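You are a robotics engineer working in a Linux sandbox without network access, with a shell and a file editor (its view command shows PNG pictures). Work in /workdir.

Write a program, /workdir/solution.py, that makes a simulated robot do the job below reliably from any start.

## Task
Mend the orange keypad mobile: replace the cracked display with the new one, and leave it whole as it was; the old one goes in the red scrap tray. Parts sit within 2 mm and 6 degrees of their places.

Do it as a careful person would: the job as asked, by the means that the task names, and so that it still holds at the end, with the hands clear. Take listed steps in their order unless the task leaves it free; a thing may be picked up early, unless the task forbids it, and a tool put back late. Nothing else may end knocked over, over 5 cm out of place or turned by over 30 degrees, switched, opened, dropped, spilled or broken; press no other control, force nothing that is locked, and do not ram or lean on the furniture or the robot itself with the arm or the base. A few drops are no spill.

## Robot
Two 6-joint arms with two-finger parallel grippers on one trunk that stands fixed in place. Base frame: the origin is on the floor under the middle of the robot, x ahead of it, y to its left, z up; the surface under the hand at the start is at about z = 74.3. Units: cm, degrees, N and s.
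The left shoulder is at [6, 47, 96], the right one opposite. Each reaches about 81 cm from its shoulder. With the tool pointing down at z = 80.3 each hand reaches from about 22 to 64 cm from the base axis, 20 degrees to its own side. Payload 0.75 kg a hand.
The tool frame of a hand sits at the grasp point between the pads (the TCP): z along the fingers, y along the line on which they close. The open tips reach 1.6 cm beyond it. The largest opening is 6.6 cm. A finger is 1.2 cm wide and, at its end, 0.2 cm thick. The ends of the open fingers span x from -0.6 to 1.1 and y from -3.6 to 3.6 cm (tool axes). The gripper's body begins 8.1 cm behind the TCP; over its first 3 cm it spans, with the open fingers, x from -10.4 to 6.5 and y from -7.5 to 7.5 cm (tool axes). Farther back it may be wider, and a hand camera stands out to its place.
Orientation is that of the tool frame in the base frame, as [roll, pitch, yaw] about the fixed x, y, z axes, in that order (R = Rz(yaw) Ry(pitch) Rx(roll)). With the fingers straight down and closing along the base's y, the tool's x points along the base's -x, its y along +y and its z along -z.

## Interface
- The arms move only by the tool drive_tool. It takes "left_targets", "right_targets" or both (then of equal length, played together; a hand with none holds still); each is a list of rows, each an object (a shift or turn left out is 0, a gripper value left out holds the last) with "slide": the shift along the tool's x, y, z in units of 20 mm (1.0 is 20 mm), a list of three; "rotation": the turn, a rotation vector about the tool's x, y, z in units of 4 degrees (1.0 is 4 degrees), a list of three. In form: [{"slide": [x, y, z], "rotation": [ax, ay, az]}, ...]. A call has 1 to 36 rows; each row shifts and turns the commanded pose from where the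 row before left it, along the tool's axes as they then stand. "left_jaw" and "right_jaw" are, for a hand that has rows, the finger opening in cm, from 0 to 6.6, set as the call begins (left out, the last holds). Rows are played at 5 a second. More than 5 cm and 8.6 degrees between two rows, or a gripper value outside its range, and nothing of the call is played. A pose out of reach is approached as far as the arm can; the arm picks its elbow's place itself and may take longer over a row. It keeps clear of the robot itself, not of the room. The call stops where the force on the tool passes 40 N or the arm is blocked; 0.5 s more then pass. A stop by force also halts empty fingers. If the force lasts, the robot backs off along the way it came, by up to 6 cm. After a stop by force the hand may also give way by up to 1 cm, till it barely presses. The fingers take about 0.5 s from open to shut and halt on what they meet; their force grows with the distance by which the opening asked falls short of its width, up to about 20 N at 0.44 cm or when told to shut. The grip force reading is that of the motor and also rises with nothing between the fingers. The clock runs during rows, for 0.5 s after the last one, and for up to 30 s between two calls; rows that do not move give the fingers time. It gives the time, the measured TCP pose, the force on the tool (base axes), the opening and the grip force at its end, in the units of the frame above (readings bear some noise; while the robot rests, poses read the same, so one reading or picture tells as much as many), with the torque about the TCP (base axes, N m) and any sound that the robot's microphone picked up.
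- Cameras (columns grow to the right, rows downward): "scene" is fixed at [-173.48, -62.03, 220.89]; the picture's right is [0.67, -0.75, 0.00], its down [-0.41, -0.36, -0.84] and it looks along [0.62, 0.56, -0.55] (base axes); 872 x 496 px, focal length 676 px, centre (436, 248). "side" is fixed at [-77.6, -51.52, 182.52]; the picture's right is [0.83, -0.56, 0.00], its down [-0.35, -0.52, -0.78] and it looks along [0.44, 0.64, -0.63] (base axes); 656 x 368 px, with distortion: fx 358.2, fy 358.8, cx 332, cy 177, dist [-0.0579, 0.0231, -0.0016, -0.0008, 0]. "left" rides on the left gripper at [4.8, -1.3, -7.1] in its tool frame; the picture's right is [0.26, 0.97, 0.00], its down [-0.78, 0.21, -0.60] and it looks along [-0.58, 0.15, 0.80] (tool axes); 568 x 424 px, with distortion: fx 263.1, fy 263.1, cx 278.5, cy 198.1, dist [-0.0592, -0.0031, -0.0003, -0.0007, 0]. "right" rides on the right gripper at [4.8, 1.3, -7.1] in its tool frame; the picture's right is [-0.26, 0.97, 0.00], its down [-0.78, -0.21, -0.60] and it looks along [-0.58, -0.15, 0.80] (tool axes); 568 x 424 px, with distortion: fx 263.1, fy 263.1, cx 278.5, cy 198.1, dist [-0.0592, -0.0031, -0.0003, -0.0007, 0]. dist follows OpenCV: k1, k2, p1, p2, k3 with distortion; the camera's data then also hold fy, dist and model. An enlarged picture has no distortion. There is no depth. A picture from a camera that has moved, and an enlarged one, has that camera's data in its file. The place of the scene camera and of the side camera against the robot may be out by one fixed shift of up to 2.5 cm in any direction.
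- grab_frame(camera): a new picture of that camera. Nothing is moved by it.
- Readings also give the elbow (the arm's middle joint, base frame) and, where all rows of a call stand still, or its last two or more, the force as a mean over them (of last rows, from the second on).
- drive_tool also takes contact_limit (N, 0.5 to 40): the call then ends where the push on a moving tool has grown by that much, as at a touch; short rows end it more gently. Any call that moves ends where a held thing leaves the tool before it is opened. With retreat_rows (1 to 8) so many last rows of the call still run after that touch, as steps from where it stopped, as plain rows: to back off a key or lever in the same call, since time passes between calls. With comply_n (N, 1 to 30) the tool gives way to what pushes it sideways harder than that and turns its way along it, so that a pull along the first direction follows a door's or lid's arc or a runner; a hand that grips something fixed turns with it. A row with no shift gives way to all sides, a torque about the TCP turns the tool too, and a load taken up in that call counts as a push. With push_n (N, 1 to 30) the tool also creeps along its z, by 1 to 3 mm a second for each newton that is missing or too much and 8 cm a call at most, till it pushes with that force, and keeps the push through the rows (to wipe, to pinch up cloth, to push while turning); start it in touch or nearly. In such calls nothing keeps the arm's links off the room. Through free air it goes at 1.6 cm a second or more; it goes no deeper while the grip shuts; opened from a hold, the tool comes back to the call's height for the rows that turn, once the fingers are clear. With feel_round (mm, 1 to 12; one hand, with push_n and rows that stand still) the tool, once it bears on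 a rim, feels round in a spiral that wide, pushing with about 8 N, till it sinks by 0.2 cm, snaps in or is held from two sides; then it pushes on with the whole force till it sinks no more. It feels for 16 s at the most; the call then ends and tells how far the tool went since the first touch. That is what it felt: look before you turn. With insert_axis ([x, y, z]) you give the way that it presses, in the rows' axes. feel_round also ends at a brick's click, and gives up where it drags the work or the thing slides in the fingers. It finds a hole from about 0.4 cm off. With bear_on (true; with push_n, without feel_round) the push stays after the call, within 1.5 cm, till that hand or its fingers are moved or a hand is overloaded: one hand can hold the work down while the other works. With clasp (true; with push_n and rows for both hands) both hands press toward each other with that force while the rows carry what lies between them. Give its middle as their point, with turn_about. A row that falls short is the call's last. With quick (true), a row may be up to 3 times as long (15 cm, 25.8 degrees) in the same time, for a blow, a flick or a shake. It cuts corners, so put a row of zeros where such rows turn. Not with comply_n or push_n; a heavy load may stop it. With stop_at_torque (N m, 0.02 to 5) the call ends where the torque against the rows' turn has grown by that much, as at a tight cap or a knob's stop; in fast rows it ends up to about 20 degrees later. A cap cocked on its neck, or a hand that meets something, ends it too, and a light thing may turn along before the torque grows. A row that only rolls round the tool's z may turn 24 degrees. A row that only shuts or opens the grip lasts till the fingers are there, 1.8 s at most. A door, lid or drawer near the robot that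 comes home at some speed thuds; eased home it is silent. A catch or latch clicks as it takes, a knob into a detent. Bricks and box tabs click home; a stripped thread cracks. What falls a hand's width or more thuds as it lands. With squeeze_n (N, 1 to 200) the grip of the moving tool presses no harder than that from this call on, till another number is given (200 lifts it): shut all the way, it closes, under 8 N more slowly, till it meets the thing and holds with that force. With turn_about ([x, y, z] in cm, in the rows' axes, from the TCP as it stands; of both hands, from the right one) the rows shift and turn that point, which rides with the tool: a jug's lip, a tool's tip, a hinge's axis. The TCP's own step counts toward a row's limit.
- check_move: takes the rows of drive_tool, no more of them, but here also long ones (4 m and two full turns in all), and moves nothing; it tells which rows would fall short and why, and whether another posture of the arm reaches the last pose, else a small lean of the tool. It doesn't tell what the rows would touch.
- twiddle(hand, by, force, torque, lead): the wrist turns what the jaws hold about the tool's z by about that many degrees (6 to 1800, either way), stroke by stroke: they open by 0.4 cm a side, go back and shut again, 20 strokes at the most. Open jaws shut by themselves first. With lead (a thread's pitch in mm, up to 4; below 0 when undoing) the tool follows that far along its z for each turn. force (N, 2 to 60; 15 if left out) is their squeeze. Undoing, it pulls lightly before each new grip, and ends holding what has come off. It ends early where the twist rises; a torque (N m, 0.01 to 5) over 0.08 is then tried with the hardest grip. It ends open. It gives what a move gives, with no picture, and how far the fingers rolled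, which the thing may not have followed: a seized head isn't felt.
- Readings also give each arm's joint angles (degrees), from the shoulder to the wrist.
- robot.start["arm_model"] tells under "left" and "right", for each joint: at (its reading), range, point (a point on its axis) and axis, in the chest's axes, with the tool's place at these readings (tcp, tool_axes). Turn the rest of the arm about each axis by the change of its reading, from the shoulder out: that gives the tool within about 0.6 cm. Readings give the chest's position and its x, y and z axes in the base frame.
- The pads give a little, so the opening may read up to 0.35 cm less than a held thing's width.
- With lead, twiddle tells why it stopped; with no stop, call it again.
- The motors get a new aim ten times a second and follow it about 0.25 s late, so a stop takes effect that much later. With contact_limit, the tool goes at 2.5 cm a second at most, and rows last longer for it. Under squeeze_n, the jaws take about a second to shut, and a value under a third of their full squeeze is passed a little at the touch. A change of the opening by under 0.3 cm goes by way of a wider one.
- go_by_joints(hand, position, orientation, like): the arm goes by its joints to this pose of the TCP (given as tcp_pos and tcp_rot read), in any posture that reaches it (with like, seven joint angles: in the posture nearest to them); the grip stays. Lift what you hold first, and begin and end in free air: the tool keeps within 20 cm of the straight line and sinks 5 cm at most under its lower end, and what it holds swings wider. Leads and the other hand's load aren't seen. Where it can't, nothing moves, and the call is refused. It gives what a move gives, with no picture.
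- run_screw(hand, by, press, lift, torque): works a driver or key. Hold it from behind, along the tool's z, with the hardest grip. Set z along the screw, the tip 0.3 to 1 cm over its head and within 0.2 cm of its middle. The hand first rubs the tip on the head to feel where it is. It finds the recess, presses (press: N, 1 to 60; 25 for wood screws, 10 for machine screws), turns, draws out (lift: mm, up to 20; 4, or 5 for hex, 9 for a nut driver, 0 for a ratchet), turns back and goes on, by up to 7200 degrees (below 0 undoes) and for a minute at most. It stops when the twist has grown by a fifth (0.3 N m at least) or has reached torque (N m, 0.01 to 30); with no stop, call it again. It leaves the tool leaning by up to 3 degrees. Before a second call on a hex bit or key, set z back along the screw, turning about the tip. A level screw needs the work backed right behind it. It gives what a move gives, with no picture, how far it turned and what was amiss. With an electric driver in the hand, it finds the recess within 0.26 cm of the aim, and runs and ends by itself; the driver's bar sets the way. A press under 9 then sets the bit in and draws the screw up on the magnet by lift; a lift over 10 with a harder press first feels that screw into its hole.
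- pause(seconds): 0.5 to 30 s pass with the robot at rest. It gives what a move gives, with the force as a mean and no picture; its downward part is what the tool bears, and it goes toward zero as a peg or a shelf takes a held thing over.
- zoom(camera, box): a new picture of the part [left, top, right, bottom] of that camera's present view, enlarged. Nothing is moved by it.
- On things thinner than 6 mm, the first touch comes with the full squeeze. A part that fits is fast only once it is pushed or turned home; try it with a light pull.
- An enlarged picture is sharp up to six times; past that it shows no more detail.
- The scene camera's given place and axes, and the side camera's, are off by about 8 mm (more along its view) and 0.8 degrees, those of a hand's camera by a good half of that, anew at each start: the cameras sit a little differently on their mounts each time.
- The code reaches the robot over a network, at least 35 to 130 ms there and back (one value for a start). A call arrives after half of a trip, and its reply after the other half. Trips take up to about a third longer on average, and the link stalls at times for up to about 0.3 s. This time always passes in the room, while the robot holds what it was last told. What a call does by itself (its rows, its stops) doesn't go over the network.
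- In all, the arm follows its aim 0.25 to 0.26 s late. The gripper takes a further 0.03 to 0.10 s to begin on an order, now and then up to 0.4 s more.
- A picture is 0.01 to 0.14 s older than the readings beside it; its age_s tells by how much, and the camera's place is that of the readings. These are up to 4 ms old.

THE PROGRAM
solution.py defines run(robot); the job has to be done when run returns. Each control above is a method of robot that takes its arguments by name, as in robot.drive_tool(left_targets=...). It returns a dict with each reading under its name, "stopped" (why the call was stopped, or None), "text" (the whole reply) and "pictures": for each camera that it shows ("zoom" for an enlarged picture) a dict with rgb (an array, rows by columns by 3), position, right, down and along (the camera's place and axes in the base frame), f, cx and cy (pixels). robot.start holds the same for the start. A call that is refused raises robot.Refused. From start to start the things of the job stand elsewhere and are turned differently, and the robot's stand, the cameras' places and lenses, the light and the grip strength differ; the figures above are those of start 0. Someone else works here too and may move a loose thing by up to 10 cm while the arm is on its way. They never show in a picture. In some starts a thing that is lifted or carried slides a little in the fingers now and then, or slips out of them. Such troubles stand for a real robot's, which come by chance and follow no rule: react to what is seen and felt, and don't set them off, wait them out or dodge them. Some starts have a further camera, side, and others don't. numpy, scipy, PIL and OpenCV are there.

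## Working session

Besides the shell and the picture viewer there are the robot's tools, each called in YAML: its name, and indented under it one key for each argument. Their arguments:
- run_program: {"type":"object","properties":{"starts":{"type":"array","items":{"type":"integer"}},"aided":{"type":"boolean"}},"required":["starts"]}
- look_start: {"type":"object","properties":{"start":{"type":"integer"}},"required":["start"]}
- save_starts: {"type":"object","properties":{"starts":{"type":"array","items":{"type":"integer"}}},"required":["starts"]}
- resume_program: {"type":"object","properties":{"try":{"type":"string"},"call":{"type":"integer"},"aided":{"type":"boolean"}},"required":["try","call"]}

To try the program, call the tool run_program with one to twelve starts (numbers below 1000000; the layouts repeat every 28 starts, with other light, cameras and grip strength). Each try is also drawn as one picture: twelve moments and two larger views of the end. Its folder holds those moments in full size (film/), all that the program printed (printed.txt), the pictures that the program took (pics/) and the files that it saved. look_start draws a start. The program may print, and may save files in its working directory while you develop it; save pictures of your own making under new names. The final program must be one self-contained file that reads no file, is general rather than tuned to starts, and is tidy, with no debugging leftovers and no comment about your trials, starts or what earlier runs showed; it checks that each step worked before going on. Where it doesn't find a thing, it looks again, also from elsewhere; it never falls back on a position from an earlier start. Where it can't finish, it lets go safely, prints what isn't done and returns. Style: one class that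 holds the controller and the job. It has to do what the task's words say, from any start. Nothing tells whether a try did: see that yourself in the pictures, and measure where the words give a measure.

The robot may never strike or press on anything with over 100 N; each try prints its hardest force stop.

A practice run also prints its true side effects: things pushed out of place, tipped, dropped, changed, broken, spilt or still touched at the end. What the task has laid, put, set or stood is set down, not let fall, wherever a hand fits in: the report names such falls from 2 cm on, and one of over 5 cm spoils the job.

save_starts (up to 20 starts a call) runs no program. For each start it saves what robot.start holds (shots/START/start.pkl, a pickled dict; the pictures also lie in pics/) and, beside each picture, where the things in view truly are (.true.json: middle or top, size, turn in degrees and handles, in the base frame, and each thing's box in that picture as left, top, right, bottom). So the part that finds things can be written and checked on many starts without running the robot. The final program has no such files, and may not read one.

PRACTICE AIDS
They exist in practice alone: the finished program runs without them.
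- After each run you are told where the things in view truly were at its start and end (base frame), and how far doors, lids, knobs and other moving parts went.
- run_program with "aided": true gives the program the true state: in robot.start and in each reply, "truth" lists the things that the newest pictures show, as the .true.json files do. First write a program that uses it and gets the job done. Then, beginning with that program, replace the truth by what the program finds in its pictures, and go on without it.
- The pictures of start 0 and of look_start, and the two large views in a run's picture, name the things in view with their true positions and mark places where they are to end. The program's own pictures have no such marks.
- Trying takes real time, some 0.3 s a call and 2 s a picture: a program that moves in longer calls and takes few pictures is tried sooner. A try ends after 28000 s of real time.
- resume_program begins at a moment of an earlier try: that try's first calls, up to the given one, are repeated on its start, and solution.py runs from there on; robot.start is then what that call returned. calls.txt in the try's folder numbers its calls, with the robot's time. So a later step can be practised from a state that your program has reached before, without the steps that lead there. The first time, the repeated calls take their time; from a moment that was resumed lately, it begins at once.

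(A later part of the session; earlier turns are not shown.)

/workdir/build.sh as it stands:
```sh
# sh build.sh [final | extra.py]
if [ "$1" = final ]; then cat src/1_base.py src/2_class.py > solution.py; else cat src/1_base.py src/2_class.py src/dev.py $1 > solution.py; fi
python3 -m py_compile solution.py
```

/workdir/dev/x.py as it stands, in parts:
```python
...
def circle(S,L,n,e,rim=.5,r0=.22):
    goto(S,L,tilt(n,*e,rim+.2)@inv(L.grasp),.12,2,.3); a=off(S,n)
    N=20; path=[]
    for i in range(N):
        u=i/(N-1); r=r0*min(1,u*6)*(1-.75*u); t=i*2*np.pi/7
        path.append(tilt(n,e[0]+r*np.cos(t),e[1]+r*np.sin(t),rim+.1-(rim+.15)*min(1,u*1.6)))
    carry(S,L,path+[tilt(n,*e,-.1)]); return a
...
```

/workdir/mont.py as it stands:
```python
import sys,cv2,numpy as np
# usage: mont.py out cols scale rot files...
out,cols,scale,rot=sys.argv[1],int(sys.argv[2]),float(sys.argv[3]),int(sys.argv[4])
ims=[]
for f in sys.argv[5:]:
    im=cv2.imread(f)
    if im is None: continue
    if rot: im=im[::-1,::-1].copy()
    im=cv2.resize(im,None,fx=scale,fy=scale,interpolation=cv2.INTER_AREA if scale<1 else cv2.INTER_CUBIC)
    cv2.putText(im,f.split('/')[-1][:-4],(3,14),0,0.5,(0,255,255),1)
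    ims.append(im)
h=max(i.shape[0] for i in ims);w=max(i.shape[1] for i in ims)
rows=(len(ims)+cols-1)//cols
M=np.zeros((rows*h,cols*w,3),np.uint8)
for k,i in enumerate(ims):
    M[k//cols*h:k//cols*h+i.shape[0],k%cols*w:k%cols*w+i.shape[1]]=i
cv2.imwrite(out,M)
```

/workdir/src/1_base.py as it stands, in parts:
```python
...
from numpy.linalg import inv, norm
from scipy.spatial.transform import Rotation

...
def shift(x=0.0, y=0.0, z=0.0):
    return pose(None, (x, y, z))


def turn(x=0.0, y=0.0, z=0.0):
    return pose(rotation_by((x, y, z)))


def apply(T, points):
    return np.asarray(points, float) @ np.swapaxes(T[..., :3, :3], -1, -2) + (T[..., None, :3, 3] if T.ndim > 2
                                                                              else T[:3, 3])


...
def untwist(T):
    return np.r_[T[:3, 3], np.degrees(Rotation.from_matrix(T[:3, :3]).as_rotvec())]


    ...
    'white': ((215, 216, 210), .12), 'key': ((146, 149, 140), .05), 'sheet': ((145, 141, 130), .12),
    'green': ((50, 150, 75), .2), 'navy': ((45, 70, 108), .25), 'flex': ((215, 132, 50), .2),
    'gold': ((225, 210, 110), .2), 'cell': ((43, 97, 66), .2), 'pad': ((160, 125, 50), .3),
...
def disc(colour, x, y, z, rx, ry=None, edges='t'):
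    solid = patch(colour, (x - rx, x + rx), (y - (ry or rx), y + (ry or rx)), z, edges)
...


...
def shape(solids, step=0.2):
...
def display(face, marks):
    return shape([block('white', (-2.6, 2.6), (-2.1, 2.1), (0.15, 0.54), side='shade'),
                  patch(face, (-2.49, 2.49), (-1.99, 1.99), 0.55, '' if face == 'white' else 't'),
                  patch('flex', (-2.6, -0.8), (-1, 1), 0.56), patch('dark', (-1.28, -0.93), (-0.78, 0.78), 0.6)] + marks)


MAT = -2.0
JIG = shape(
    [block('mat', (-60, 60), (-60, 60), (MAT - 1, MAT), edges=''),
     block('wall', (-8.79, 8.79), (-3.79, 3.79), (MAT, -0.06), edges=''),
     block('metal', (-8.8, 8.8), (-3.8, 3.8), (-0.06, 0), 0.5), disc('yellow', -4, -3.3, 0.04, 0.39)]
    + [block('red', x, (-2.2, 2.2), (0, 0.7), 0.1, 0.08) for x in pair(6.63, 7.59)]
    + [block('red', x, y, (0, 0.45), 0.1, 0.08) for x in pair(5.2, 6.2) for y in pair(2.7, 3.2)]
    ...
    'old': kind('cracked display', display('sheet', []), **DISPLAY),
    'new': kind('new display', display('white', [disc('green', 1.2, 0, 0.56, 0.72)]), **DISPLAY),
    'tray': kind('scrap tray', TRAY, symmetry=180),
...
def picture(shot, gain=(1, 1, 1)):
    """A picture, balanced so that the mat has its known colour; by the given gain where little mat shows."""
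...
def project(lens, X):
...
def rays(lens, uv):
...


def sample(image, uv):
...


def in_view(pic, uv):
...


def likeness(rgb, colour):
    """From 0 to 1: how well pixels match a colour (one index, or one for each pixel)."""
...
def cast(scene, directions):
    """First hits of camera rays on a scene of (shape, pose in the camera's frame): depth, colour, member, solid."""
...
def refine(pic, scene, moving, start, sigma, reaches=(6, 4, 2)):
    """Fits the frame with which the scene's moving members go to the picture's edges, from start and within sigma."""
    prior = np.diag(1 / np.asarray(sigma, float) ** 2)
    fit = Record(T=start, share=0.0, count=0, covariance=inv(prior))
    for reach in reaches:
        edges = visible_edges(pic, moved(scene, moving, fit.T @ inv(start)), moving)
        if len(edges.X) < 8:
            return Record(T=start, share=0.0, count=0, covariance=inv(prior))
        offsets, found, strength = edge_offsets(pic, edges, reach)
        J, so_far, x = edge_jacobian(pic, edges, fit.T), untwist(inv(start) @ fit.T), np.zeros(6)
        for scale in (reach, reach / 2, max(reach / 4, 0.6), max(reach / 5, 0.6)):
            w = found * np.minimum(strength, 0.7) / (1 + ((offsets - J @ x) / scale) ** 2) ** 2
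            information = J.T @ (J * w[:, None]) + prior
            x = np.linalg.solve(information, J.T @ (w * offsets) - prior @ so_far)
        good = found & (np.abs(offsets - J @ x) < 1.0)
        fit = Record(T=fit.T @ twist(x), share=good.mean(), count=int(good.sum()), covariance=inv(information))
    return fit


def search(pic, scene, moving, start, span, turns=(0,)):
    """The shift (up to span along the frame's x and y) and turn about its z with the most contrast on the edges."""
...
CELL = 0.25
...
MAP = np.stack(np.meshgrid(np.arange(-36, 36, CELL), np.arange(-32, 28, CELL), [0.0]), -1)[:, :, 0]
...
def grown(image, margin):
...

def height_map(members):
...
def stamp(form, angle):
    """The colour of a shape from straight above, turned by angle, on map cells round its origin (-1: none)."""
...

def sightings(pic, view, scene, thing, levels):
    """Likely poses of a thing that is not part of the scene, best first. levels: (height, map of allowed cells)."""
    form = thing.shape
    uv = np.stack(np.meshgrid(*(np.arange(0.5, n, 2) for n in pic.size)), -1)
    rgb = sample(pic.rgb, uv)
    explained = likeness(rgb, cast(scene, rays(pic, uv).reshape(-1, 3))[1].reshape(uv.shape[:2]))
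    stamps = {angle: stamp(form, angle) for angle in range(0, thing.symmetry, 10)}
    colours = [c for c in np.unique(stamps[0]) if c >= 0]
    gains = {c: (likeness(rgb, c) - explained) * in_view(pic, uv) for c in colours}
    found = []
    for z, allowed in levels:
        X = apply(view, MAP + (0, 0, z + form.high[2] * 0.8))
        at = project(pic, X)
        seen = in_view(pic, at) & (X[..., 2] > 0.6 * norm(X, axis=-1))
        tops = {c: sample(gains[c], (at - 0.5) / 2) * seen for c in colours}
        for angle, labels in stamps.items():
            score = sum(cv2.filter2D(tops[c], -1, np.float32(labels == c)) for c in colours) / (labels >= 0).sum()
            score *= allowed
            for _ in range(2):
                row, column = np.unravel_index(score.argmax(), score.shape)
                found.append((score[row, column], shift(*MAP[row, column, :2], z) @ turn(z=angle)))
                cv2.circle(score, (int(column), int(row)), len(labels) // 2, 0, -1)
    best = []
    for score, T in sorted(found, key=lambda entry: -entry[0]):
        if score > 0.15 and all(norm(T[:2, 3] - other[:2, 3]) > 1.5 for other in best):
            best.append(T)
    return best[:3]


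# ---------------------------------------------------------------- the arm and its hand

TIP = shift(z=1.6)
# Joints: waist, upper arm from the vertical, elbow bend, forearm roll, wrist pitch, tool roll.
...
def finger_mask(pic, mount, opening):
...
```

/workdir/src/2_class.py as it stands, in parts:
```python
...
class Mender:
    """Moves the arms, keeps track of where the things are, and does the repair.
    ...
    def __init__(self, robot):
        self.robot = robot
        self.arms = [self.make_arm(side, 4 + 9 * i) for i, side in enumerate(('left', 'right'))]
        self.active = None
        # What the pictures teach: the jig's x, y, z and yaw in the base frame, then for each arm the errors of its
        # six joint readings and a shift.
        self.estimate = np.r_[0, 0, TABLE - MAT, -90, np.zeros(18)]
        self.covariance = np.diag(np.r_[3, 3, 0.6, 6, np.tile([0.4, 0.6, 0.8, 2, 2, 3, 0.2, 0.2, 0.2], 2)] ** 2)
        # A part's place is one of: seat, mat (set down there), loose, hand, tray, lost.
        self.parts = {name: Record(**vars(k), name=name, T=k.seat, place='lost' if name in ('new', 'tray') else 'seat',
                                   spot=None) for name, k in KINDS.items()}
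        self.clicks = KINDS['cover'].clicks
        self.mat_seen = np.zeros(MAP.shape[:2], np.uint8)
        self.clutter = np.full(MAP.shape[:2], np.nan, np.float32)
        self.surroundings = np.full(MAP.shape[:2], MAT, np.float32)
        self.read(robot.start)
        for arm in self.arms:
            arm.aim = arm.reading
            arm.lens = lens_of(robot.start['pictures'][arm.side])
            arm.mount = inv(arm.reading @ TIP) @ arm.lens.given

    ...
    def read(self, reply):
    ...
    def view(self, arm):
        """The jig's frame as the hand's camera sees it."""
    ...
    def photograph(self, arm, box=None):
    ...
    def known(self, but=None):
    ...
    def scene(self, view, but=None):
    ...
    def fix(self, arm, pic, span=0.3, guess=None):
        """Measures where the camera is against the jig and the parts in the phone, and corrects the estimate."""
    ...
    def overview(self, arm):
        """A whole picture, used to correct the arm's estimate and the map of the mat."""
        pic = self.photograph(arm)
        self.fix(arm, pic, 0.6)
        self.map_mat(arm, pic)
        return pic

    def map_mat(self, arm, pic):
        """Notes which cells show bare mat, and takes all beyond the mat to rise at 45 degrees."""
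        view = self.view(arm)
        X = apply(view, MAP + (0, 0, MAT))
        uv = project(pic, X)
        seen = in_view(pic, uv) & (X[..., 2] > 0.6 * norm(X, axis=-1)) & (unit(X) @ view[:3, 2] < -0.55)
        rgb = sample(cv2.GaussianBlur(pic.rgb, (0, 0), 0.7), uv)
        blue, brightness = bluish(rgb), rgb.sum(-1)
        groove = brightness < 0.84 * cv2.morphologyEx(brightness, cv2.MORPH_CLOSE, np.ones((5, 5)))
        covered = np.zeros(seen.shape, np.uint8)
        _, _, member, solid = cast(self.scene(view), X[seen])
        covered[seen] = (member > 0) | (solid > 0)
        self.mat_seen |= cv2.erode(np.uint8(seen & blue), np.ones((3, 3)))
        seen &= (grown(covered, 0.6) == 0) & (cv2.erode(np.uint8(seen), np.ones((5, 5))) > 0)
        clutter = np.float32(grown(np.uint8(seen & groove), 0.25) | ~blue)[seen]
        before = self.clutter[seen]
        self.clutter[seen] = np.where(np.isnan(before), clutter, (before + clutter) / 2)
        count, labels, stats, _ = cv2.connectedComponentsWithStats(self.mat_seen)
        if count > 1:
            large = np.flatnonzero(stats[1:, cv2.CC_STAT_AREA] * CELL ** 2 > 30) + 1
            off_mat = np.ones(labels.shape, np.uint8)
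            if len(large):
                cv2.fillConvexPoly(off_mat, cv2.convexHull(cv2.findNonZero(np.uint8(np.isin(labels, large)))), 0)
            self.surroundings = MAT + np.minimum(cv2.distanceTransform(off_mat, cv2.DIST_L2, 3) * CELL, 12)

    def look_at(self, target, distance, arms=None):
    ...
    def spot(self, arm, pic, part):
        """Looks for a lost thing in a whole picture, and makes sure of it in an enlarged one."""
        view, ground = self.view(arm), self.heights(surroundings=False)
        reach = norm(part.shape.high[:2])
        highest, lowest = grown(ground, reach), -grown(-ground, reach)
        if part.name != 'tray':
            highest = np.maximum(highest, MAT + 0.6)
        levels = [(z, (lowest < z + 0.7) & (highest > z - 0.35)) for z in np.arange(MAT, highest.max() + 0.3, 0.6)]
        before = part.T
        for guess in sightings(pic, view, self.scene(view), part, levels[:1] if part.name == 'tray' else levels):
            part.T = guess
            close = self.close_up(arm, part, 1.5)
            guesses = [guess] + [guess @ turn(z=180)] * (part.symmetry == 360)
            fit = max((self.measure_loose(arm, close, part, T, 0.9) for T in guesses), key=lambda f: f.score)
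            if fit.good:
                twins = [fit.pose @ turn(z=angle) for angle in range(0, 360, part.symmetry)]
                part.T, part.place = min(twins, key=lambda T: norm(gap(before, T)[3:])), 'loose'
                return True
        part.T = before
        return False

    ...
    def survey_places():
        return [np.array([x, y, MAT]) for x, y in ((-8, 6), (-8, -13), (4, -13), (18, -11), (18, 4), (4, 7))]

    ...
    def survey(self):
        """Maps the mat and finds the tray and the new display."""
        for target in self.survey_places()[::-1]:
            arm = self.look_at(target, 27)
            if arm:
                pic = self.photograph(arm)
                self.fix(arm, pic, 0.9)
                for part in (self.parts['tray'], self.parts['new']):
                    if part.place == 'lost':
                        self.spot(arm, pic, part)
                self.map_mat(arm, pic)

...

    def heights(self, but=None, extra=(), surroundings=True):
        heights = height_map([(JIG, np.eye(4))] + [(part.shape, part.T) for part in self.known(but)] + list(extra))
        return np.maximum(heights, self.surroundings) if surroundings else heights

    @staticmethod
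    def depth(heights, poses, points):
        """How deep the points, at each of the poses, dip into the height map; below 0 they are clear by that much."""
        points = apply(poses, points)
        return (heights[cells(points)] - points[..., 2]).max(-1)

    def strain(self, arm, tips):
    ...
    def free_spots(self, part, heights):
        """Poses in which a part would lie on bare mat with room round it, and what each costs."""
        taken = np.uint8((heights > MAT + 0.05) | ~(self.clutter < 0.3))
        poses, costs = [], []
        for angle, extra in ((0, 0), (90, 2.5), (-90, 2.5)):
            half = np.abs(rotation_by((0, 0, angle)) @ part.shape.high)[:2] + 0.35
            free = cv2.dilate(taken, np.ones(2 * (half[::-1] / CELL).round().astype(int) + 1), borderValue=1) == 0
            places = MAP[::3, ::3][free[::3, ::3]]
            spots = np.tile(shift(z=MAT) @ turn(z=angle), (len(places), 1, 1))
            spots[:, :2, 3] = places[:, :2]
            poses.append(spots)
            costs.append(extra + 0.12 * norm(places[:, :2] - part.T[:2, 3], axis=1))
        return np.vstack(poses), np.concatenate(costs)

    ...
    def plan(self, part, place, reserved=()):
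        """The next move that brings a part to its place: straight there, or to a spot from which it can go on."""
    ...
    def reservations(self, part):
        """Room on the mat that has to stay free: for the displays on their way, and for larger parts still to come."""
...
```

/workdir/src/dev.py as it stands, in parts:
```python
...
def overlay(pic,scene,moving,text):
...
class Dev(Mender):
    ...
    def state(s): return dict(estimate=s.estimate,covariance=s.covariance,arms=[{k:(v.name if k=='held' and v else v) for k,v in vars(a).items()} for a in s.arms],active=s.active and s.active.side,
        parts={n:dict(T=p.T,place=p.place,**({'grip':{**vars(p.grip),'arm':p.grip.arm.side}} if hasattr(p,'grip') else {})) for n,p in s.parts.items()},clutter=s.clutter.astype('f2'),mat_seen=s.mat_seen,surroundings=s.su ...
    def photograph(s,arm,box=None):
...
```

```bash
cd /workdir && cat runs/023_start0/log.txt | cut -c1-200; python3 mont.py m.png 4 0.7 0 runs/023_start0/v*.jpg
```

```text
mount left True [-0.38 -0.09 -0.16]
   p3 fix l ok 747/832 jump [-0.57 -0.01  0.59  0.07 -2.04  1.19] tip [-1.33  0.43 18.16]
   p4 fix l ok 777/803 jump [ 0.12 -0.06 -0.05  0.18  0.29  0.09] tip [2.04 1.28 9.41]
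mount right True [-0.54  0.16 -0.58]
   p7 fix r ok 788/793 jump [ 0.18  0.48 -0.04  0.31  0.37 -2.02] tip [ 2.19  0.43 17.51]
   p8 fix r ok 657/658 jump [ 0.12  0.03 -0.04 -0.13  0.05 -0.06] tip [ 0.77 -0.54  8.48]
   p9 fix r ok 623/694 jump [-0.12  0.06  0.01 -0.09  0.04 -0.01] tip [ 6.3   5.94 14.89]
   p10 see new BAD sh0.06 n10 col0.74 [-11.98  23.69  -1.99  -0.05   0.   161.81] d [-0.17  0.25 -0.59 -0.01  0.03 11.81] TRUE 15.9,6.1 z-2.0..-0.3 y1 t13
   p10 see new BAD sh0.12 n20 col0.73 [-11.2   23.15  -1.46 -15.46 -19.22 160.11] d [ -1.12   0.33  -0.06 -15.86   6.99  11.71] TRUE 15.9,6.1 z-2.0..-0.3 y1 t13
   p10 see new BAD sh0.08 n13 col0.47 [-11.16  23.31  -2.01  -0.01  -0.03 -39.26] d [ -1.07   0.17  -0.61   0.04  -0.01 170.74] TRUE 15.9,6.1 z-2.0..-0.3 y1 t13
   p10 see new BAD sh0.18 n27 col0.60 [-11.91  25.37  -1.52  -2.57 -17.02 -15.94] d [   0.61   -1.23   -0.12  -24.81   -2.79 -164.33] TRUE 15.9,6.1 z-2.0..-0.3 y1 t13
   p11 see new BAD sh0.05 n8 col0.67 [ -11.66   22.65   -2.     -0.03   -0.07 -171.27] d [ -0.46  -0.26  -0.6    0.04  -0.03 -11.27] TRUE 15.9,6.1 z-2.0..-0.3 y1 t13
   p11 see new BAD sh0.16 n28 col0.63 [ -11.02   21.68   -1.28   13.33    3.47 -145.07] d [-0.72  0.87  0.12 -0.83 10.36 14.38] TRUE 15.9,6.1 z-2.0..-0.3 y1 t13
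   p11 see new BAD sh0.08 n13 col0.51 [-11.41  23.12  -2.01  -0.02   0.    15.65] d [ -0.86  -0.62  -0.61  -0.01  -0.04 175.65] TRUE 15.9,6.1 z-2.0..-0.3 y1 t13
   p11 see new BAD sh0.12 n19 col0.65 [-13.22  22.68  -1.3    1.45   4.77   2.47] d [  1.    -0.82   0.1   -6.37   3.23 162.33] TRUE 15.9,6.1 z-2.0..-0.3 y1 t13
   p12 see new BAD sh0.03 n5 col0.74 [-10.9   24.91  -2.    -0.05   0.02 119.83] d [-0.93 -0.44 -0.   -0.01  0.04 -0.17] TRUE 15.9,6.1 z-2.0..-0.3 y1 t13
   p12 see new BAD sh0.05 n8 col0.73 [-10.9   24.87  -1.96  -0.56  -0.62 119.18] d [-0.97 -0.43  0.04 -0.68  0.14 -0.81] TRUE 15.9,6.1 z-2.0..-0.3 y1 t13
   p12 see new BAD sh0.06 n9 col0.58 [-10.82  24.82  -2.01  -0.02   0.02 -59.47] d [  -1.05   -0.47   -0.01    0.01    0.04 -179.47] TRUE 15.9,6.1 z-2.0..-0.3 y1 t13
   p12 see new BAD sh0.03 n5 col0.69 [-12.97  25.78  -1.38   7.19  10.11 -51.11] d [   0.85    0.92    0.62   17.88   -1.7  -170.4 ] TRUE 15.9,6.1 z-2.0..-0.3 y1 t13
   p13 fix r ok 444/467 jump [ 0.22 -0.3  -0.04 -0.15  0.5  -0.13] tip [20.77  1.76 14.71]
   p14 see tray ok sh0.94 n51 col0.32 [20.08 -6.23 -1.99 -0.   -0.06 -1.18] d [ 0.08  0.02  0.01 -0.   -0.06 -1.18] TRUE 20.1,-6.2 z-2.0..0.4 y179 t0
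   p15 see new ok sh0.50 n81 col0.83 [15.78  6.23 -2.06 -0.22 -0.06  5.77] d [ 0.03 -0.03 -0.06 -0.22 -0.04 -4.23] TRUE 15.9,6.1 z-2.0..-0.3 y1 t13
   p15 see new ok sh0.68 n111 col0.84 [16.11  6.   -1.28 -2.56 -9.65  1.99] d [ 0.31 -0.31  0.72 -3.39 -9.4  -7.99] TRUE 15.9,6.1 z-2.0..-0.3 y1 t13
   p15 see new BAD sh0.28 n49 col0.56 [  15.87    6.16   -2.03    0.24    0.19 -176.41] d [  0.11  -0.11  -0.03  -0.26  -0.17 173.59] TRUE 15.9,6.1 z-2.0..-0.3 y1 t13
   p15 see new ok sh0.47 n82 col0.57 [  16.11    5.99   -1.24   15.06   -4.27 -177.36] d [  0.31  -0.32   0.76 -14.16   5.39 171.32] TRUE 15.9,6.1 z-2.0..-0.3 y1 t13
   p16 fix r ok 315/336 jump [ 0.12 -0.07 -0.03  0.06  0.13 -0.09] tip [ 20.54 -13.34  14.56]
   p17 fix r ok 269/269 jump [ 0.04 -0.03 -0.09 -0.11  0.03  0.07] tip [  6.58 -15.16  15.43]
   p18 fix l ok 505/506 jump [ 0.03 -0.02 -0.05  0.11 -0.02 -0.04] tip [ -4.44 -10.48  15.43]
   p19 fix l ok 597/622 jump [-0.05 -0.11 -0.07 -0.06  0.09 -0.01] tip [-9.15  8.28 16.24]
tray loose [20.08 -6.23 -1.99 -0.   -0.06 -1.18]
new loose [16.11  6.   -1.28 -2.56 -9.65  1.99]
PRINT The new display is in, the phone is closed and the cracked display lies in the tray.
left friction [0.17 0.81 0.5  0.45 0.34 0.17] bias [-0.12  0.14 -0.    0.1   0.03 -0.11]
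right friction [0.23 0.89 0.49 0.25 0.3  0.16] bias [-0.1   0.13 -0.01 -0.    0.05 -0.09]
END t 115.5 calls 40 pics 19 cpu 60 jig [ 45.02   3.69  76.13 -90.28]
```

View /workdir/m.png

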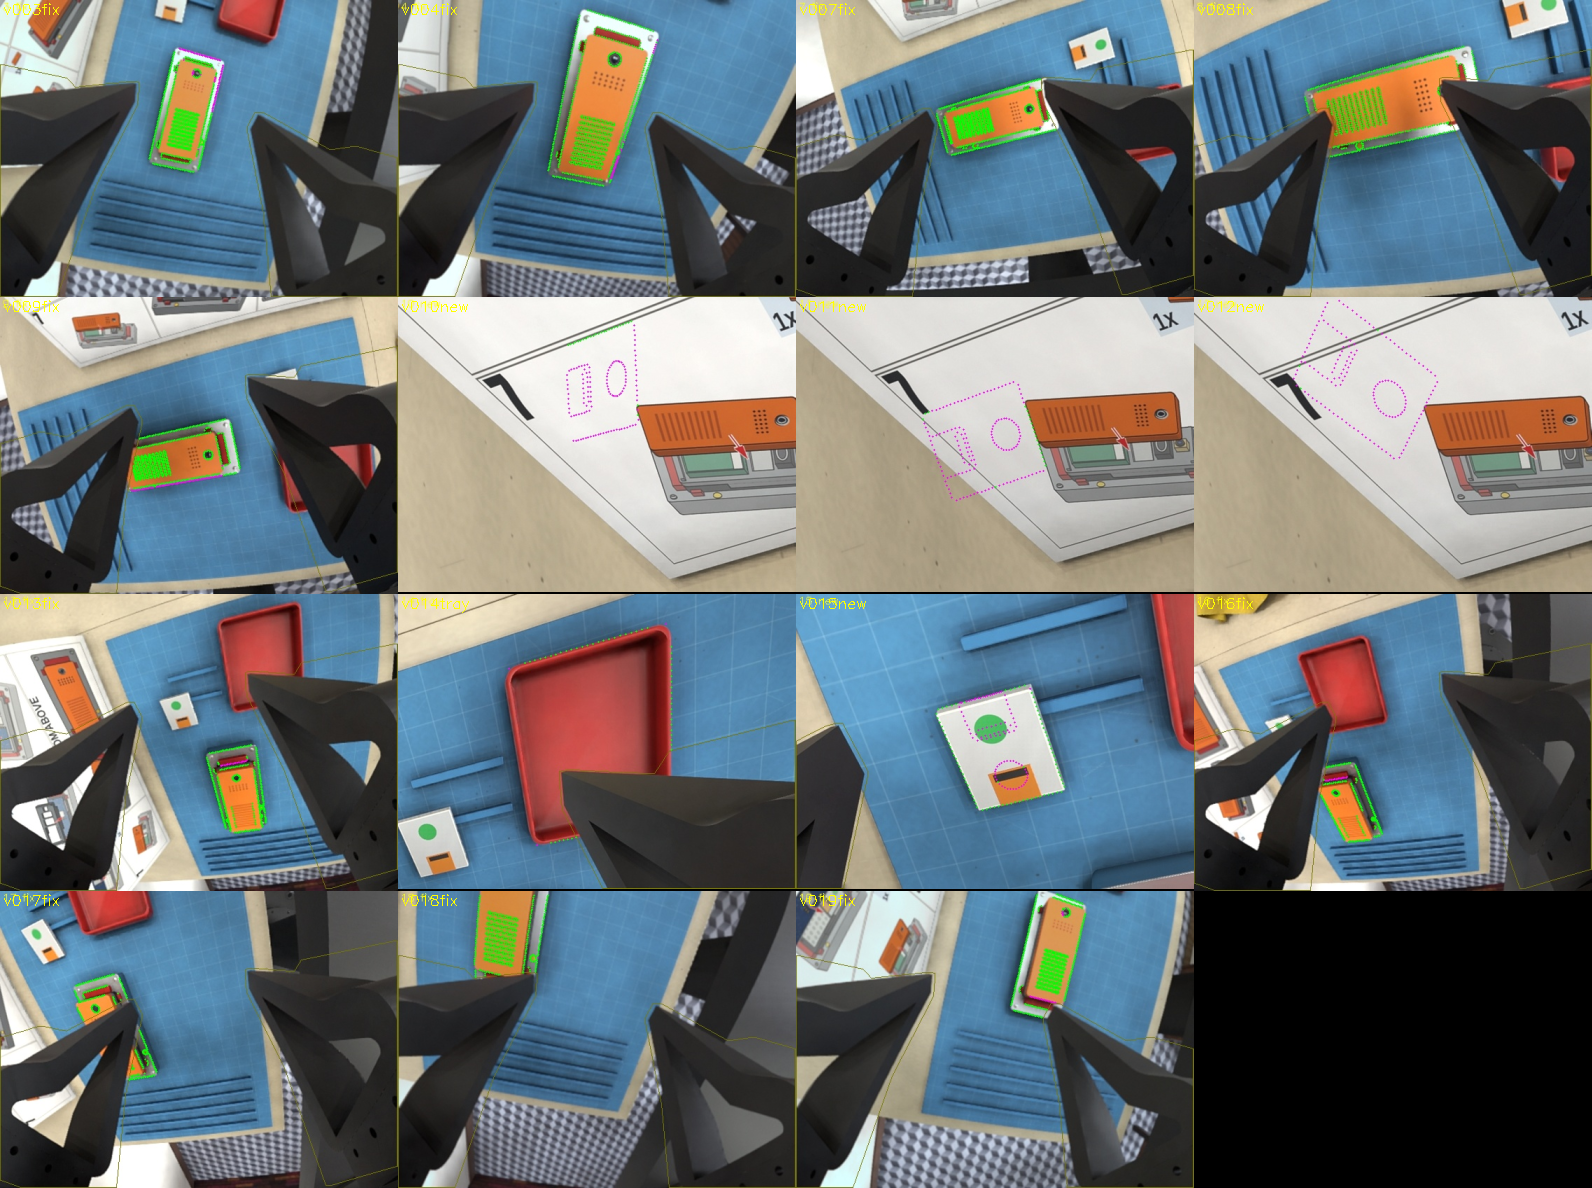

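```bash
cd /workdir && cat > src/off.py <<'E'
import zlib,glob,sys
def L(*a): builtins.print(*a)
print=builtins.print
def restore(st,start=0):
    d=pickle.load(open(f'shots/{start}/start.pkl','rb'))
    S=Mender(Record(start=d,Refused=ValueError)); S.estimate=st['estimate']; S.covariance=st['covariance']
    for a,b in zip(S.arms,st['arms']): a.__dict__.update(b); a.held=a.held and S.parts[a.held]
    by={a.side:a for a in S.arms}; S.active=by.get(st['active']); S.by=by
    for n,p in st['parts'].items():
        S.parts[n].__dict__.update(p)
        if 'grip' in p: S.parts[n].grip=Record(**{**p['grip'],'arm':by[p['grip']['arm']]})
    S.clutter=st['clutter'].astype('f4'); S.mat_seen=st['mat_seen']; S.surroundings=st['surroundings'].astype('f4'); S.clicks=st['clicks']
    return S
def load(run,no):
    d=pickle.loads(zlib.decompress(open(glob.glob(f'runs/{run}*/p{no:03d}.pkl')[0],'rb').read()))
    S=restore(d['state']); arm=S.by[d['side']]; d['shot']['rgb']=cv2.imdecode(d['shot']['rgb'],-1)
    pic=picture(d['shot'],arm.gain); pic.hidden=finger_mask(pic,arm.mount,arm.opening); pic.raw=d['shot']['rgb']; pic.truth=d['truth']; pic.origin=d['origin']; pic.no=no
    return S,arm,pic
def final(run): 
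    m,st=pickle.load(open(glob.glob(f'runs/{run}*/moves.pkl')[0],'rb')); return restore(st),m
def rect(pic,T,z,xr,yr,s=80,step=1):
    xs=np.arange(xr[0],xr[1],1/s); ys=np.arange(yr[1],yr[0],-1/s)
    im=np.clip(sample(pic.rgb,project(pic,apply(T,np.stack([*np.meshgrid(xs,ys),np.full((len(ys),len(xs)),z)],-1)))),0,255).astype('u1')
    for x in np.arange(np.ceil(xr[0]),xr[1],step):
        u=int(round((x-xr[0])*s)); im[::6,min(u,im.shape[1]-1)]=(255,0,0); cv2.putText(im,f'{x:g}',(u+2,11),0,.4,(255,255,0))
    for y in np.arange(np.ceil(yr[0]+1e-6),yr[1],step):
        v=int(round((yr[1]-y)*s)); im[min(v,len(im)-1),::6]=(255,0,0); cv2.putText(im,f'{y:g}',(2,v-2),0,.4,(255,255,0))
    return im
def tile(ims,cols,out='m.png'):
    h=max(i.shape[0] for i in ims);w=max(i.shape[1] for i in ims); rows=(len(ims)+cols-1)//cols
    M=np.zeros((rows*h,cols*w,3),np.uint8)
    for k,i in enumerate(ims): M[k//cols*h:k//cols*h+i.shape[0],k%cols*w:k%cols*w+i.shape[1]]=i
    cv2.imwrite(out,M[:,:,::-1])
def mapimg(S,extra=(),s=2,text=''):
    H=S.heights(extra=extra,surroundings=False); im=np.zeros(H.shape+(3,),'u1'); c=S.clutter
    im[np.isnan(c)]=(40,40,40); im[c<.3]=(60,110,170); im[c>=.3]=(150,60,60); im[S.surroundings>MAT+.01]//=2
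    m=H>MAT+.05; im[m]=np.clip(120+(H[m,None]+2)*30,0,255)
    im=cv2.resize(im[::-1],None,fx=s,fy=s,interpolation=0); cv2.putText(im,text,(3,14),0,.5,(255,255,0)); return im
E
cat > off.sh <<'E'
cat src/1_base.py src/2_class.py src/dev.py src/off.py > t.py; cat >> t.py; python3 t.py
E
sh off.sh <<'E'
S,arm,pic=load('023',15); F,m=final('023'); T=S.view(arm)@F.parts['new'].T
sh=display('white',[]); f=refine(pic,[(JIG,S.view(arm)),(sh,T)],[1],T,(.5,.5,.5,8,8,5),(8,5,3,2,2)); print(f.share,untwist(inv(S.view(arm))@f.T))
tile([rect(pic,f.T,.55,(-3.2,3.2),(-2.7,2.7),90),mapimg(F)],2)
for p in ((1.4,0),(0,1.5),(-2,0),(-1.1,0)): print(p,sample(pic.rgb,project(pic,apply(f.T,[[[*p,.55]]]))))
E
```

```text
0.8153846153846154 [16.13  5.98 -1.21 -2.95 -9.89  1.94]
(1.4, 0) [[[ 76.49 191.97  98.9 ]]]
(0, 1.5) [[[215.99 215.64 210.84]]]
(-2, 0) [[[216.36 130.52  53.71]]]
(-1.1, 0) [[[59.46 56.17 53.34]]]
```

View /workdir/m.png

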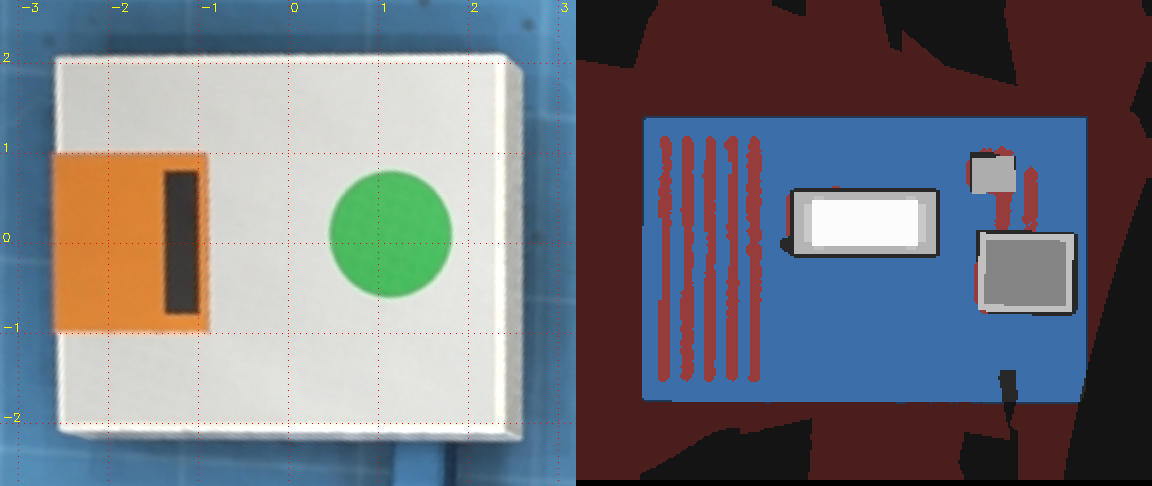

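```bash
cd /workdir && cat > rep.py <<'E'
def rep(f,a,b,n=1):
    f='src/'+{1:'1_base.py',2:'2_class.py',3:'dev.py'}[f]; s=open(f).read(); assert s.count(a)>=1,('missing',a); assert n==0 or s.count(a)==n,('count',s.count(a),a); open(f,'w').write(s.replace(a,b))
def meth(name,new,f='src/2_class.py',ind='    '):
    import re
    s=open(f).read(); m=re.search(r'^%sdef %s\(.*?(?=^%s(def |@|# ---)|^\S|\Z)'%(ind,name,ind),s,re.S|re.M) if ind else re.search(r'^def %s\(.*?\n(?=^\S)'%name,s,re.S|re.M)
    old=m.group(0); tail=old[len(old.rstrip('\n')):]
    open(f,'w').write(s[:m.start()]+(new.strip('\n')+tail if new else '')+s[m.end():])
def func(name,new): meth(name,new,'src/1_base.py','')
E
python3 - <<'E'
from rep import *
rep(1,"(0.15, 0.54), side='shade')","(0, 0.54), edges='tb')")
rep(1,"'green': ((50, 150, 75), .2)","'green': ((76, 190, 98), .15)")
E
sh off.sh <<'E'
S,arm,pic=load('023',15); F,m=final('023'); T=S.view(arm)@F.parts['new'].T
sh=display('white',[]); f=refine(pic,[(JIG,S.view(arm)),(sh,T)],[1],T,(.5,.5,.5,8,8,5),(8,5,3,2,2)); print(f.share,untwist(inv(S.view(arm))@f.T))
im=rect(pic,f.T,.55,(-3.2,3.2),(-2.7,2.7),90); g=(im[...,1]>im[...,0]*1.35)&(im[...,1]>im[...,2]*1.35); y,x=np.nonzero(g); print(x.mean()/90-3.2,2.7-y.mean()/90,np.sqrt(g.sum()/np.pi)/90)
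tile([im,overlay(pic,[(JIG,S.view(arm)),(sh,f.T)],[1],'')],2)
import cProfile,pstats
S,arm,pic=load('023',13)
pr=cProfile.Profile(); pr.enable(); S.fix(arm,pic,.9); S.map_mat(arm,pic); v=S.view(arm); sightings(pic,v,S.scene(v),S.parts['new'],[(z,True) for z in np.arange(-2,2.5,.6)]); S.parts['new'].T=F.parts['new'].T;S.parts['new'].place='loose'; S.parts['tray'].T=F.parts['tray'].T;S.parts['tray'].place='loose'; S.clutter=F.clutter;S.surroundings=F.surroundings; r=S.reservations(S.parts['cover']); m=S.plan(S.parts['cover'],'mat',r); pr.disable(); print(untwist(m.goal),[untwist(t) for _,t in r])
pstats.Stats(pr).sort_stats('cumtime').print_stats(14)
E
```

```text
0.9615384615384616 [ 15.93   6.1   -1.63  -0.42 -13.07   1.24]
1.3049989617471534 0.10147341621299555 0.6954383793085465
[ 1.5  -8.75 -2.    0.    0.    0.  ] [array([16.11,  6.  , -1.28, -2.56, -9.65,  1.99])]
         194299 function calls in 15.442 seconds

   Ordered by: cumulative time
   List reduced from 285 to 14 due to restriction <14>

   ncalls  tottime  percall  cumtime  percall filename:lineno(function)
        1    0.155    0.155   14.163   14.163 /workdir/t.py:484(sightings)
      292    0.144    0.000   12.870    0.044 {built-in method builtins.sum}
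     1440    0.069    0.000   12.719    0.009 /workdir/t.py:500(<genexpr>)
     1152   12.650    0.011   12.650    0.011 {filter2D}
       43    0.670    0.016    1.114    0.026 /workdir/t.py:303(cast)
        3    0.000    0.000    0.554    0.185 /workdir/t.py:1157(plan)
        1    0.000    0.000    0.504    0.504 /workdir/t.py:1178(reservations)
        1    0.001    0.001    0.503    0.503 /workdir/t.py:836(fix)
      217    0.016    0.000    0.462    0.002 /workdir/t.py:1100(cost)
        5    0.014    0.003    0.427    0.085 /workdir/t.py:337(visible_edges)
     2260    0.426    0.000    0.426    0.000 {method 'reduce' of 'numpy.ufunc' objects}
        1    0.002    0.002    0.358    0.358 /workdir/t.py:385(refine)
        3    0.002    0.001    0.339    0.113 /workdir/t.py:1114(takes)
      217    0.025    0.000    0.256    0.001 /workdir/t.py:1079(strain)
```

View /workdir/m.png

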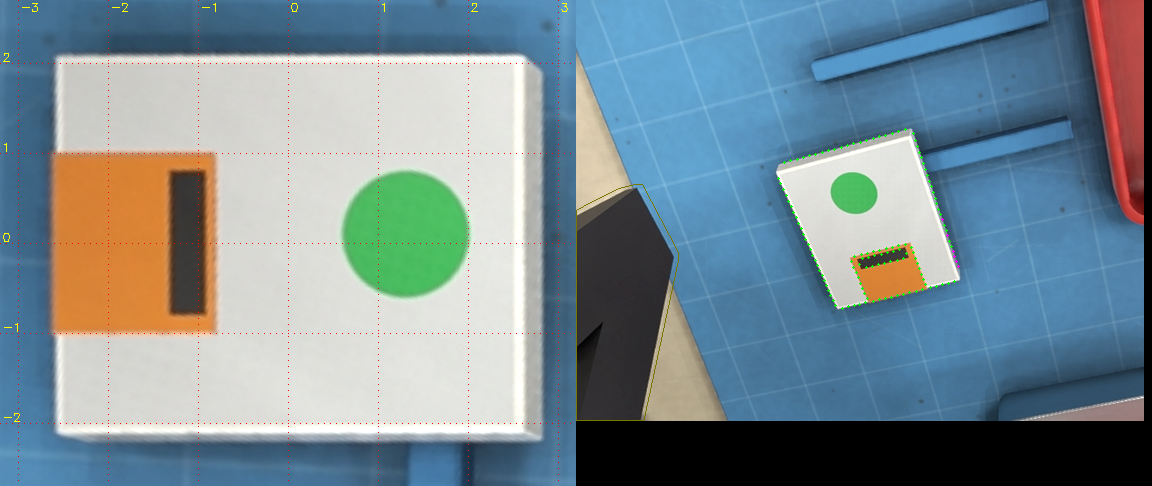

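```bash
cd /workdir && python3 - <<'E'
from rep import *
rep(1,"disc('green', 1.2, 0, 0.56, 0.72)","disc('green', 1.3, 0.1, 0.56, 0.7)")
rep(1,"from scipy.spatial","from scipy.fft import irfft2, rfft2\nfrom scipy.spatial")
func('sightings','''
def sightings(pic, view, scene, thing, levels):
    """Likely poses of a thing that is not part of the scene, best first. levels: (height, weight of each map cell)."""
    form, size = thing.shape, MAP.shape[:2]
    uv = np.stack(np.meshgrid(*(np.arange(0.5, n, 2) for n in pic.size)), -1)
    rgb = sample(pic.rgb, uv)
    explained = likeness(rgb, cast(scene, rays(pic, uv).reshape(-1, 3))[1].reshape(uv.shape[:2]))
    colours = np.unique(form.colour[:, 0])
    gains = [(likeness(rgb, c) - explained) * in_view(pic, uv) for c in colours]
    spectra = []
    for z, _ in levels:
        X = apply(view, MAP + (0, 0, z + form.high[2] * 0.8))
        at = project(pic, X)
        seen = in_view(pic, at) & (X[..., 2] > 0.6 * norm(X, axis=-1))
        spectra.append(rfft2([sample(gain, (at - 0.5) / 2) * seen for gain in gains]))
    found = []
    for angle in range(0, thing.symmetry, 10):
        labels = stamp(form, angle)
        masks = rfft2(np.float32([labels == c for c in colours]) / np.float32((labels >= 0).sum()), size).conj()
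        for (z, weight), spectrum in zip(levels, spectra):
            score = np.float32(np.roll(irfft2((spectrum * masks).sum(0), size), len(labels) // 2, (0, 1)) * weight)
            for _ in range(2):
                row, column = np.unravel_index(score.argmax(), size)
                found.append((score[row, column], shift(*MAP[row, column, :2], z) @ turn(z=angle)))
                cv2.circle(score, (int(column), int(row)), len(labels) // 2, 0, -1)
    found.sort(key=lambda entry: -entry[0])
    best = []
    for score, T in found:
        if score > max(0.15, 0.5 * found[0][0]) and all(norm(T[:2, 3] - other[:2, 3]) > 1.5 for other in best):
            best.append(T)
    return best[:3]
''')
rep(2,"""        levels = [(z, (lowest < z + 0.7) & (highest > z - 0.35)) for z in np.arange(MAT, highest.max() + 0.3, 0.6)]
""","""        nearness = np.clip(1 - cv2.distanceTransform(self.off_mat, cv2.DIST_L2, 3) * CELL / 10, 0, 1)
        levels = [(z, nearness * (lowest < z + 0.7) * (highest > z - 0.35))
                  for z in np.arange(MAT, highest.max() + 0.3, 0.6)]
""")
rep(2,"        self.surroundings = np.full(MAP.shape[:2], MAT, np.float32)\n","        self.off_mat = np.zeros(MAP.shape[:2], np.uint8)\n")
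rep(2,"""        count, labels, stats, _ = cv2.connectedComponentsWithStats(self.mat_seen)
        if count > 1:
            large = np.flatnonzero(stats[1:, cv2.CC_STAT_AREA] * CELL ** 2 > 30) + 1
            off_mat = np.ones(labels.shape, np.uint8)
            if len(large):
                cv2.fillConvexPoly(off_mat, cv2.convexHull(cv2.findNonZero(np.uint8(np.isin(labels, large)))), 0)
            self.surroundings = MAT + np.minimum(cv2.distanceTransform(off_mat, cv2.DIST_L2, 3) * CELL, 12)
""","""        _, labels, stats, _ = cv2.connectedComponentsWithStats(self.mat_seen)
        large = np.flatnonzero(stats[1:, cv2.CC_STAT_AREA] * CELL ** 2 > 60) + 1
        if len(large):
            self.off_mat[:] = 1
            cv2.fillConvexPoly(self.off_mat, cv2.convexHull(cv2.findNonZero(np.uint8(np.isin(labels, large)))), 0)
""")
rep(2,'"""Notes which cells show bare mat, and takes all beyond the mat to rise at 45 degrees."""','"""Notes how far the mat goes and which of its cells are bare."""')
meth('heights','''
    def heights(self, but=None, extra=(), surroundings=True):
        """A map of the heights of all known things. What is off the mat and away from them rises at 45 degrees."""
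        heights = height_map([(JIG, np.eye(4))] + [(part.shape, part.T) for part in self.known(but)] + list(extra))
        if not surroundings:
            return heights
        things = height_map([(part.shape, part.T) for part in self.known()]) > MAT
        unknown = self.off_mat & ~grown(np.uint8(things), 2.5)
        return np.maximum(heights, MAT + np.minimum(cv2.distanceTransform(unknown, cv2.DIST_L2, 3) * CELL, 12))
''')
rep(2,"""                pic = self.photograph(arm)
                self.fix(arm, pic, 0.9)
                for part in (self.parts['tray'], self.parts['new']):
                    if part.place == 'lost':
                        self.spot(arm, pic, part)
                self.map_mat(arm, pic)
""","""                pic = self.overview(arm)
                for part in (self.parts['tray'], self.parts['new']):
                    if part.place == 'lost':
                        self.spot(arm, pic, part)
""")
rep(2,"for target in self.survey_places()[::-1]:","for target in self.survey_places():")
rep(2,"((-8, 6), (-8, -13), (4, -13), (18, -11), (18, 4), (4, 7))","((18, 4), (18, -11), (4, -13), (-8, -13), (-8, 6))")
rep(2,"        self.fix(arm, pic, 0.6)\n        self.map_mat","        self.fix(arm, pic, 0.8)\n        self.map_mat")
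rep(2,"taken = np.uint8((heights > MAT + 0.05) | ~(self.clutter < 0.3))","taken = np.uint8((heights > MAT + 0.05) | ~(self.clutter < 0.3)) | self.off_mat")
rep(3,"surroundings=s.surroundings.astype('f2')","off_mat=s.off_mat")
E
sed -i "s/S.surroundings=st\['surroundings'\].astype('f4')/S.off_mat=st.get('off_mat',S.off_mat)/; s/im\[S.surroundings>MAT+.01\]/im[S.off_mat>0]/" src/off.py
sh off.sh <<'E'
S,arm,pic=load('023',13); S.map_mat(arm,pic); v=S.view(arm); t=time.time()
for n in ('new','tray'): print([untwist(T) for T in sightings(pic,v,S.scene(v),S.parts[n],[(z,True) for z in np.arange(-2,2.5,.6)])],time.time()-t)
E
sh build.sh
```

```text
[array([15.75,  6.5 , -2.  ,  0.  ,  0.  ,  0.  ]), array([  0.25,  19.  ,  -2.  ,   0.  ,   0.  , -10.  ]), array([  0.75,  17.5 ,   0.4 ,   0.  ,   0.  , -10.  ])] 1.6688246726989746
[array([20., -6., -2.,  0.,  0.,  0.])] 2.7695727348327637
```

run_program:
  starts: [0]
  aided: true

```text
start 0: the program ran to its end; ended at 341 s after 195 calls; force stops 0; side effects: none; picture: runs/024_start0/film.png
truly, at the start (base frame, cm): new display middle [51.1, -11.9, 75.1], turned -89.0 degrees; front shell middle [45.0, 4.0, 76.9], turned -90.0 degrees; grey middle frame middle [45.0, 4.0, 77.3], turned -90.0 degrees; orange back cover middle [45.0, 4.0, 78.2], turned -90.0 degrees; red scrap tray top [38.8, -16.1, 74.7], turned 89.0 degrees; red scrap tray middle [38.8, -16.1, 75.5], turned 89.0 degrees; white spray pump middle [28.5, -34.3, 78.7], turned -90.0 degrees; yellow cloth middle [46.0, -37.5, 75.5]; phone repair leaflet middle [71.2, -4.8, 87.3], turned -91.0 degrees
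truly, at the end (base frame, cm): new display middle [51.1, -11.9, 75.1], turned -89.0 degrees; blue main board middle [45.0, 4.0, 77.4], turned -90.0 degrees; green phone battery middle [37.2, -5.2, 74.8], turned -90.0 degrees; black speaker box middle [44.7, -6.3, 74.8], turned -90.0 degrees; camera module middle [49.9, -6.2, 74.8], turned -90.0 degrees; front shell middle [45.0, 4.0, 76.9], turned -90.0 degrees; grey middle frame middle [30.1, -2.2, 75.0], turned -90.0 degrees; orange back cover middle [36.4, 5.4, 74.7], turned -90.0 degrees; red scrap tray top [38.8, -16.1, 74.7], turned 89.0 degrees; white spray pump middle [28.5, -34.3, 78.7], turned -90.0 degrees; yellow cloth middle [46.0, -37.5, 75.5]; red scrap tray middle [38.8, -16.1, 75.5], turned 89.0 degrees
Trying again: the fingers missed the speaker.
Trying again: there is no room on the mat for the middle frame.
Backing off: there is no room on the mat for the middle frame.
Trying again: there is no way to move the middle frame.
Trying again: there is no way to move the middle frame.
Trying again: there is no way to move the middle frame.
Trying again: there is no way to move the middle frame.
Trying again: there is no way to move the middle frame.
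Trying again: there is no way to move the middle frame.
Trying again: there is no way to move the middle frame.
Trying again: there is no way to move the middle frame.
Trying again: there is no way to move the middle frame.
Trying again: there is no way to move the middle frame.
Trying again: there is no way to move the middle frame.
Trying again: there is no way to move the middle frame.
Trying again: there is no way to move the middle frame.
Not finished: the middle frame could not be brought to the mat. Not in place: back cover, battery, speaker, camera module, middle frame, cracked display, new display.
```

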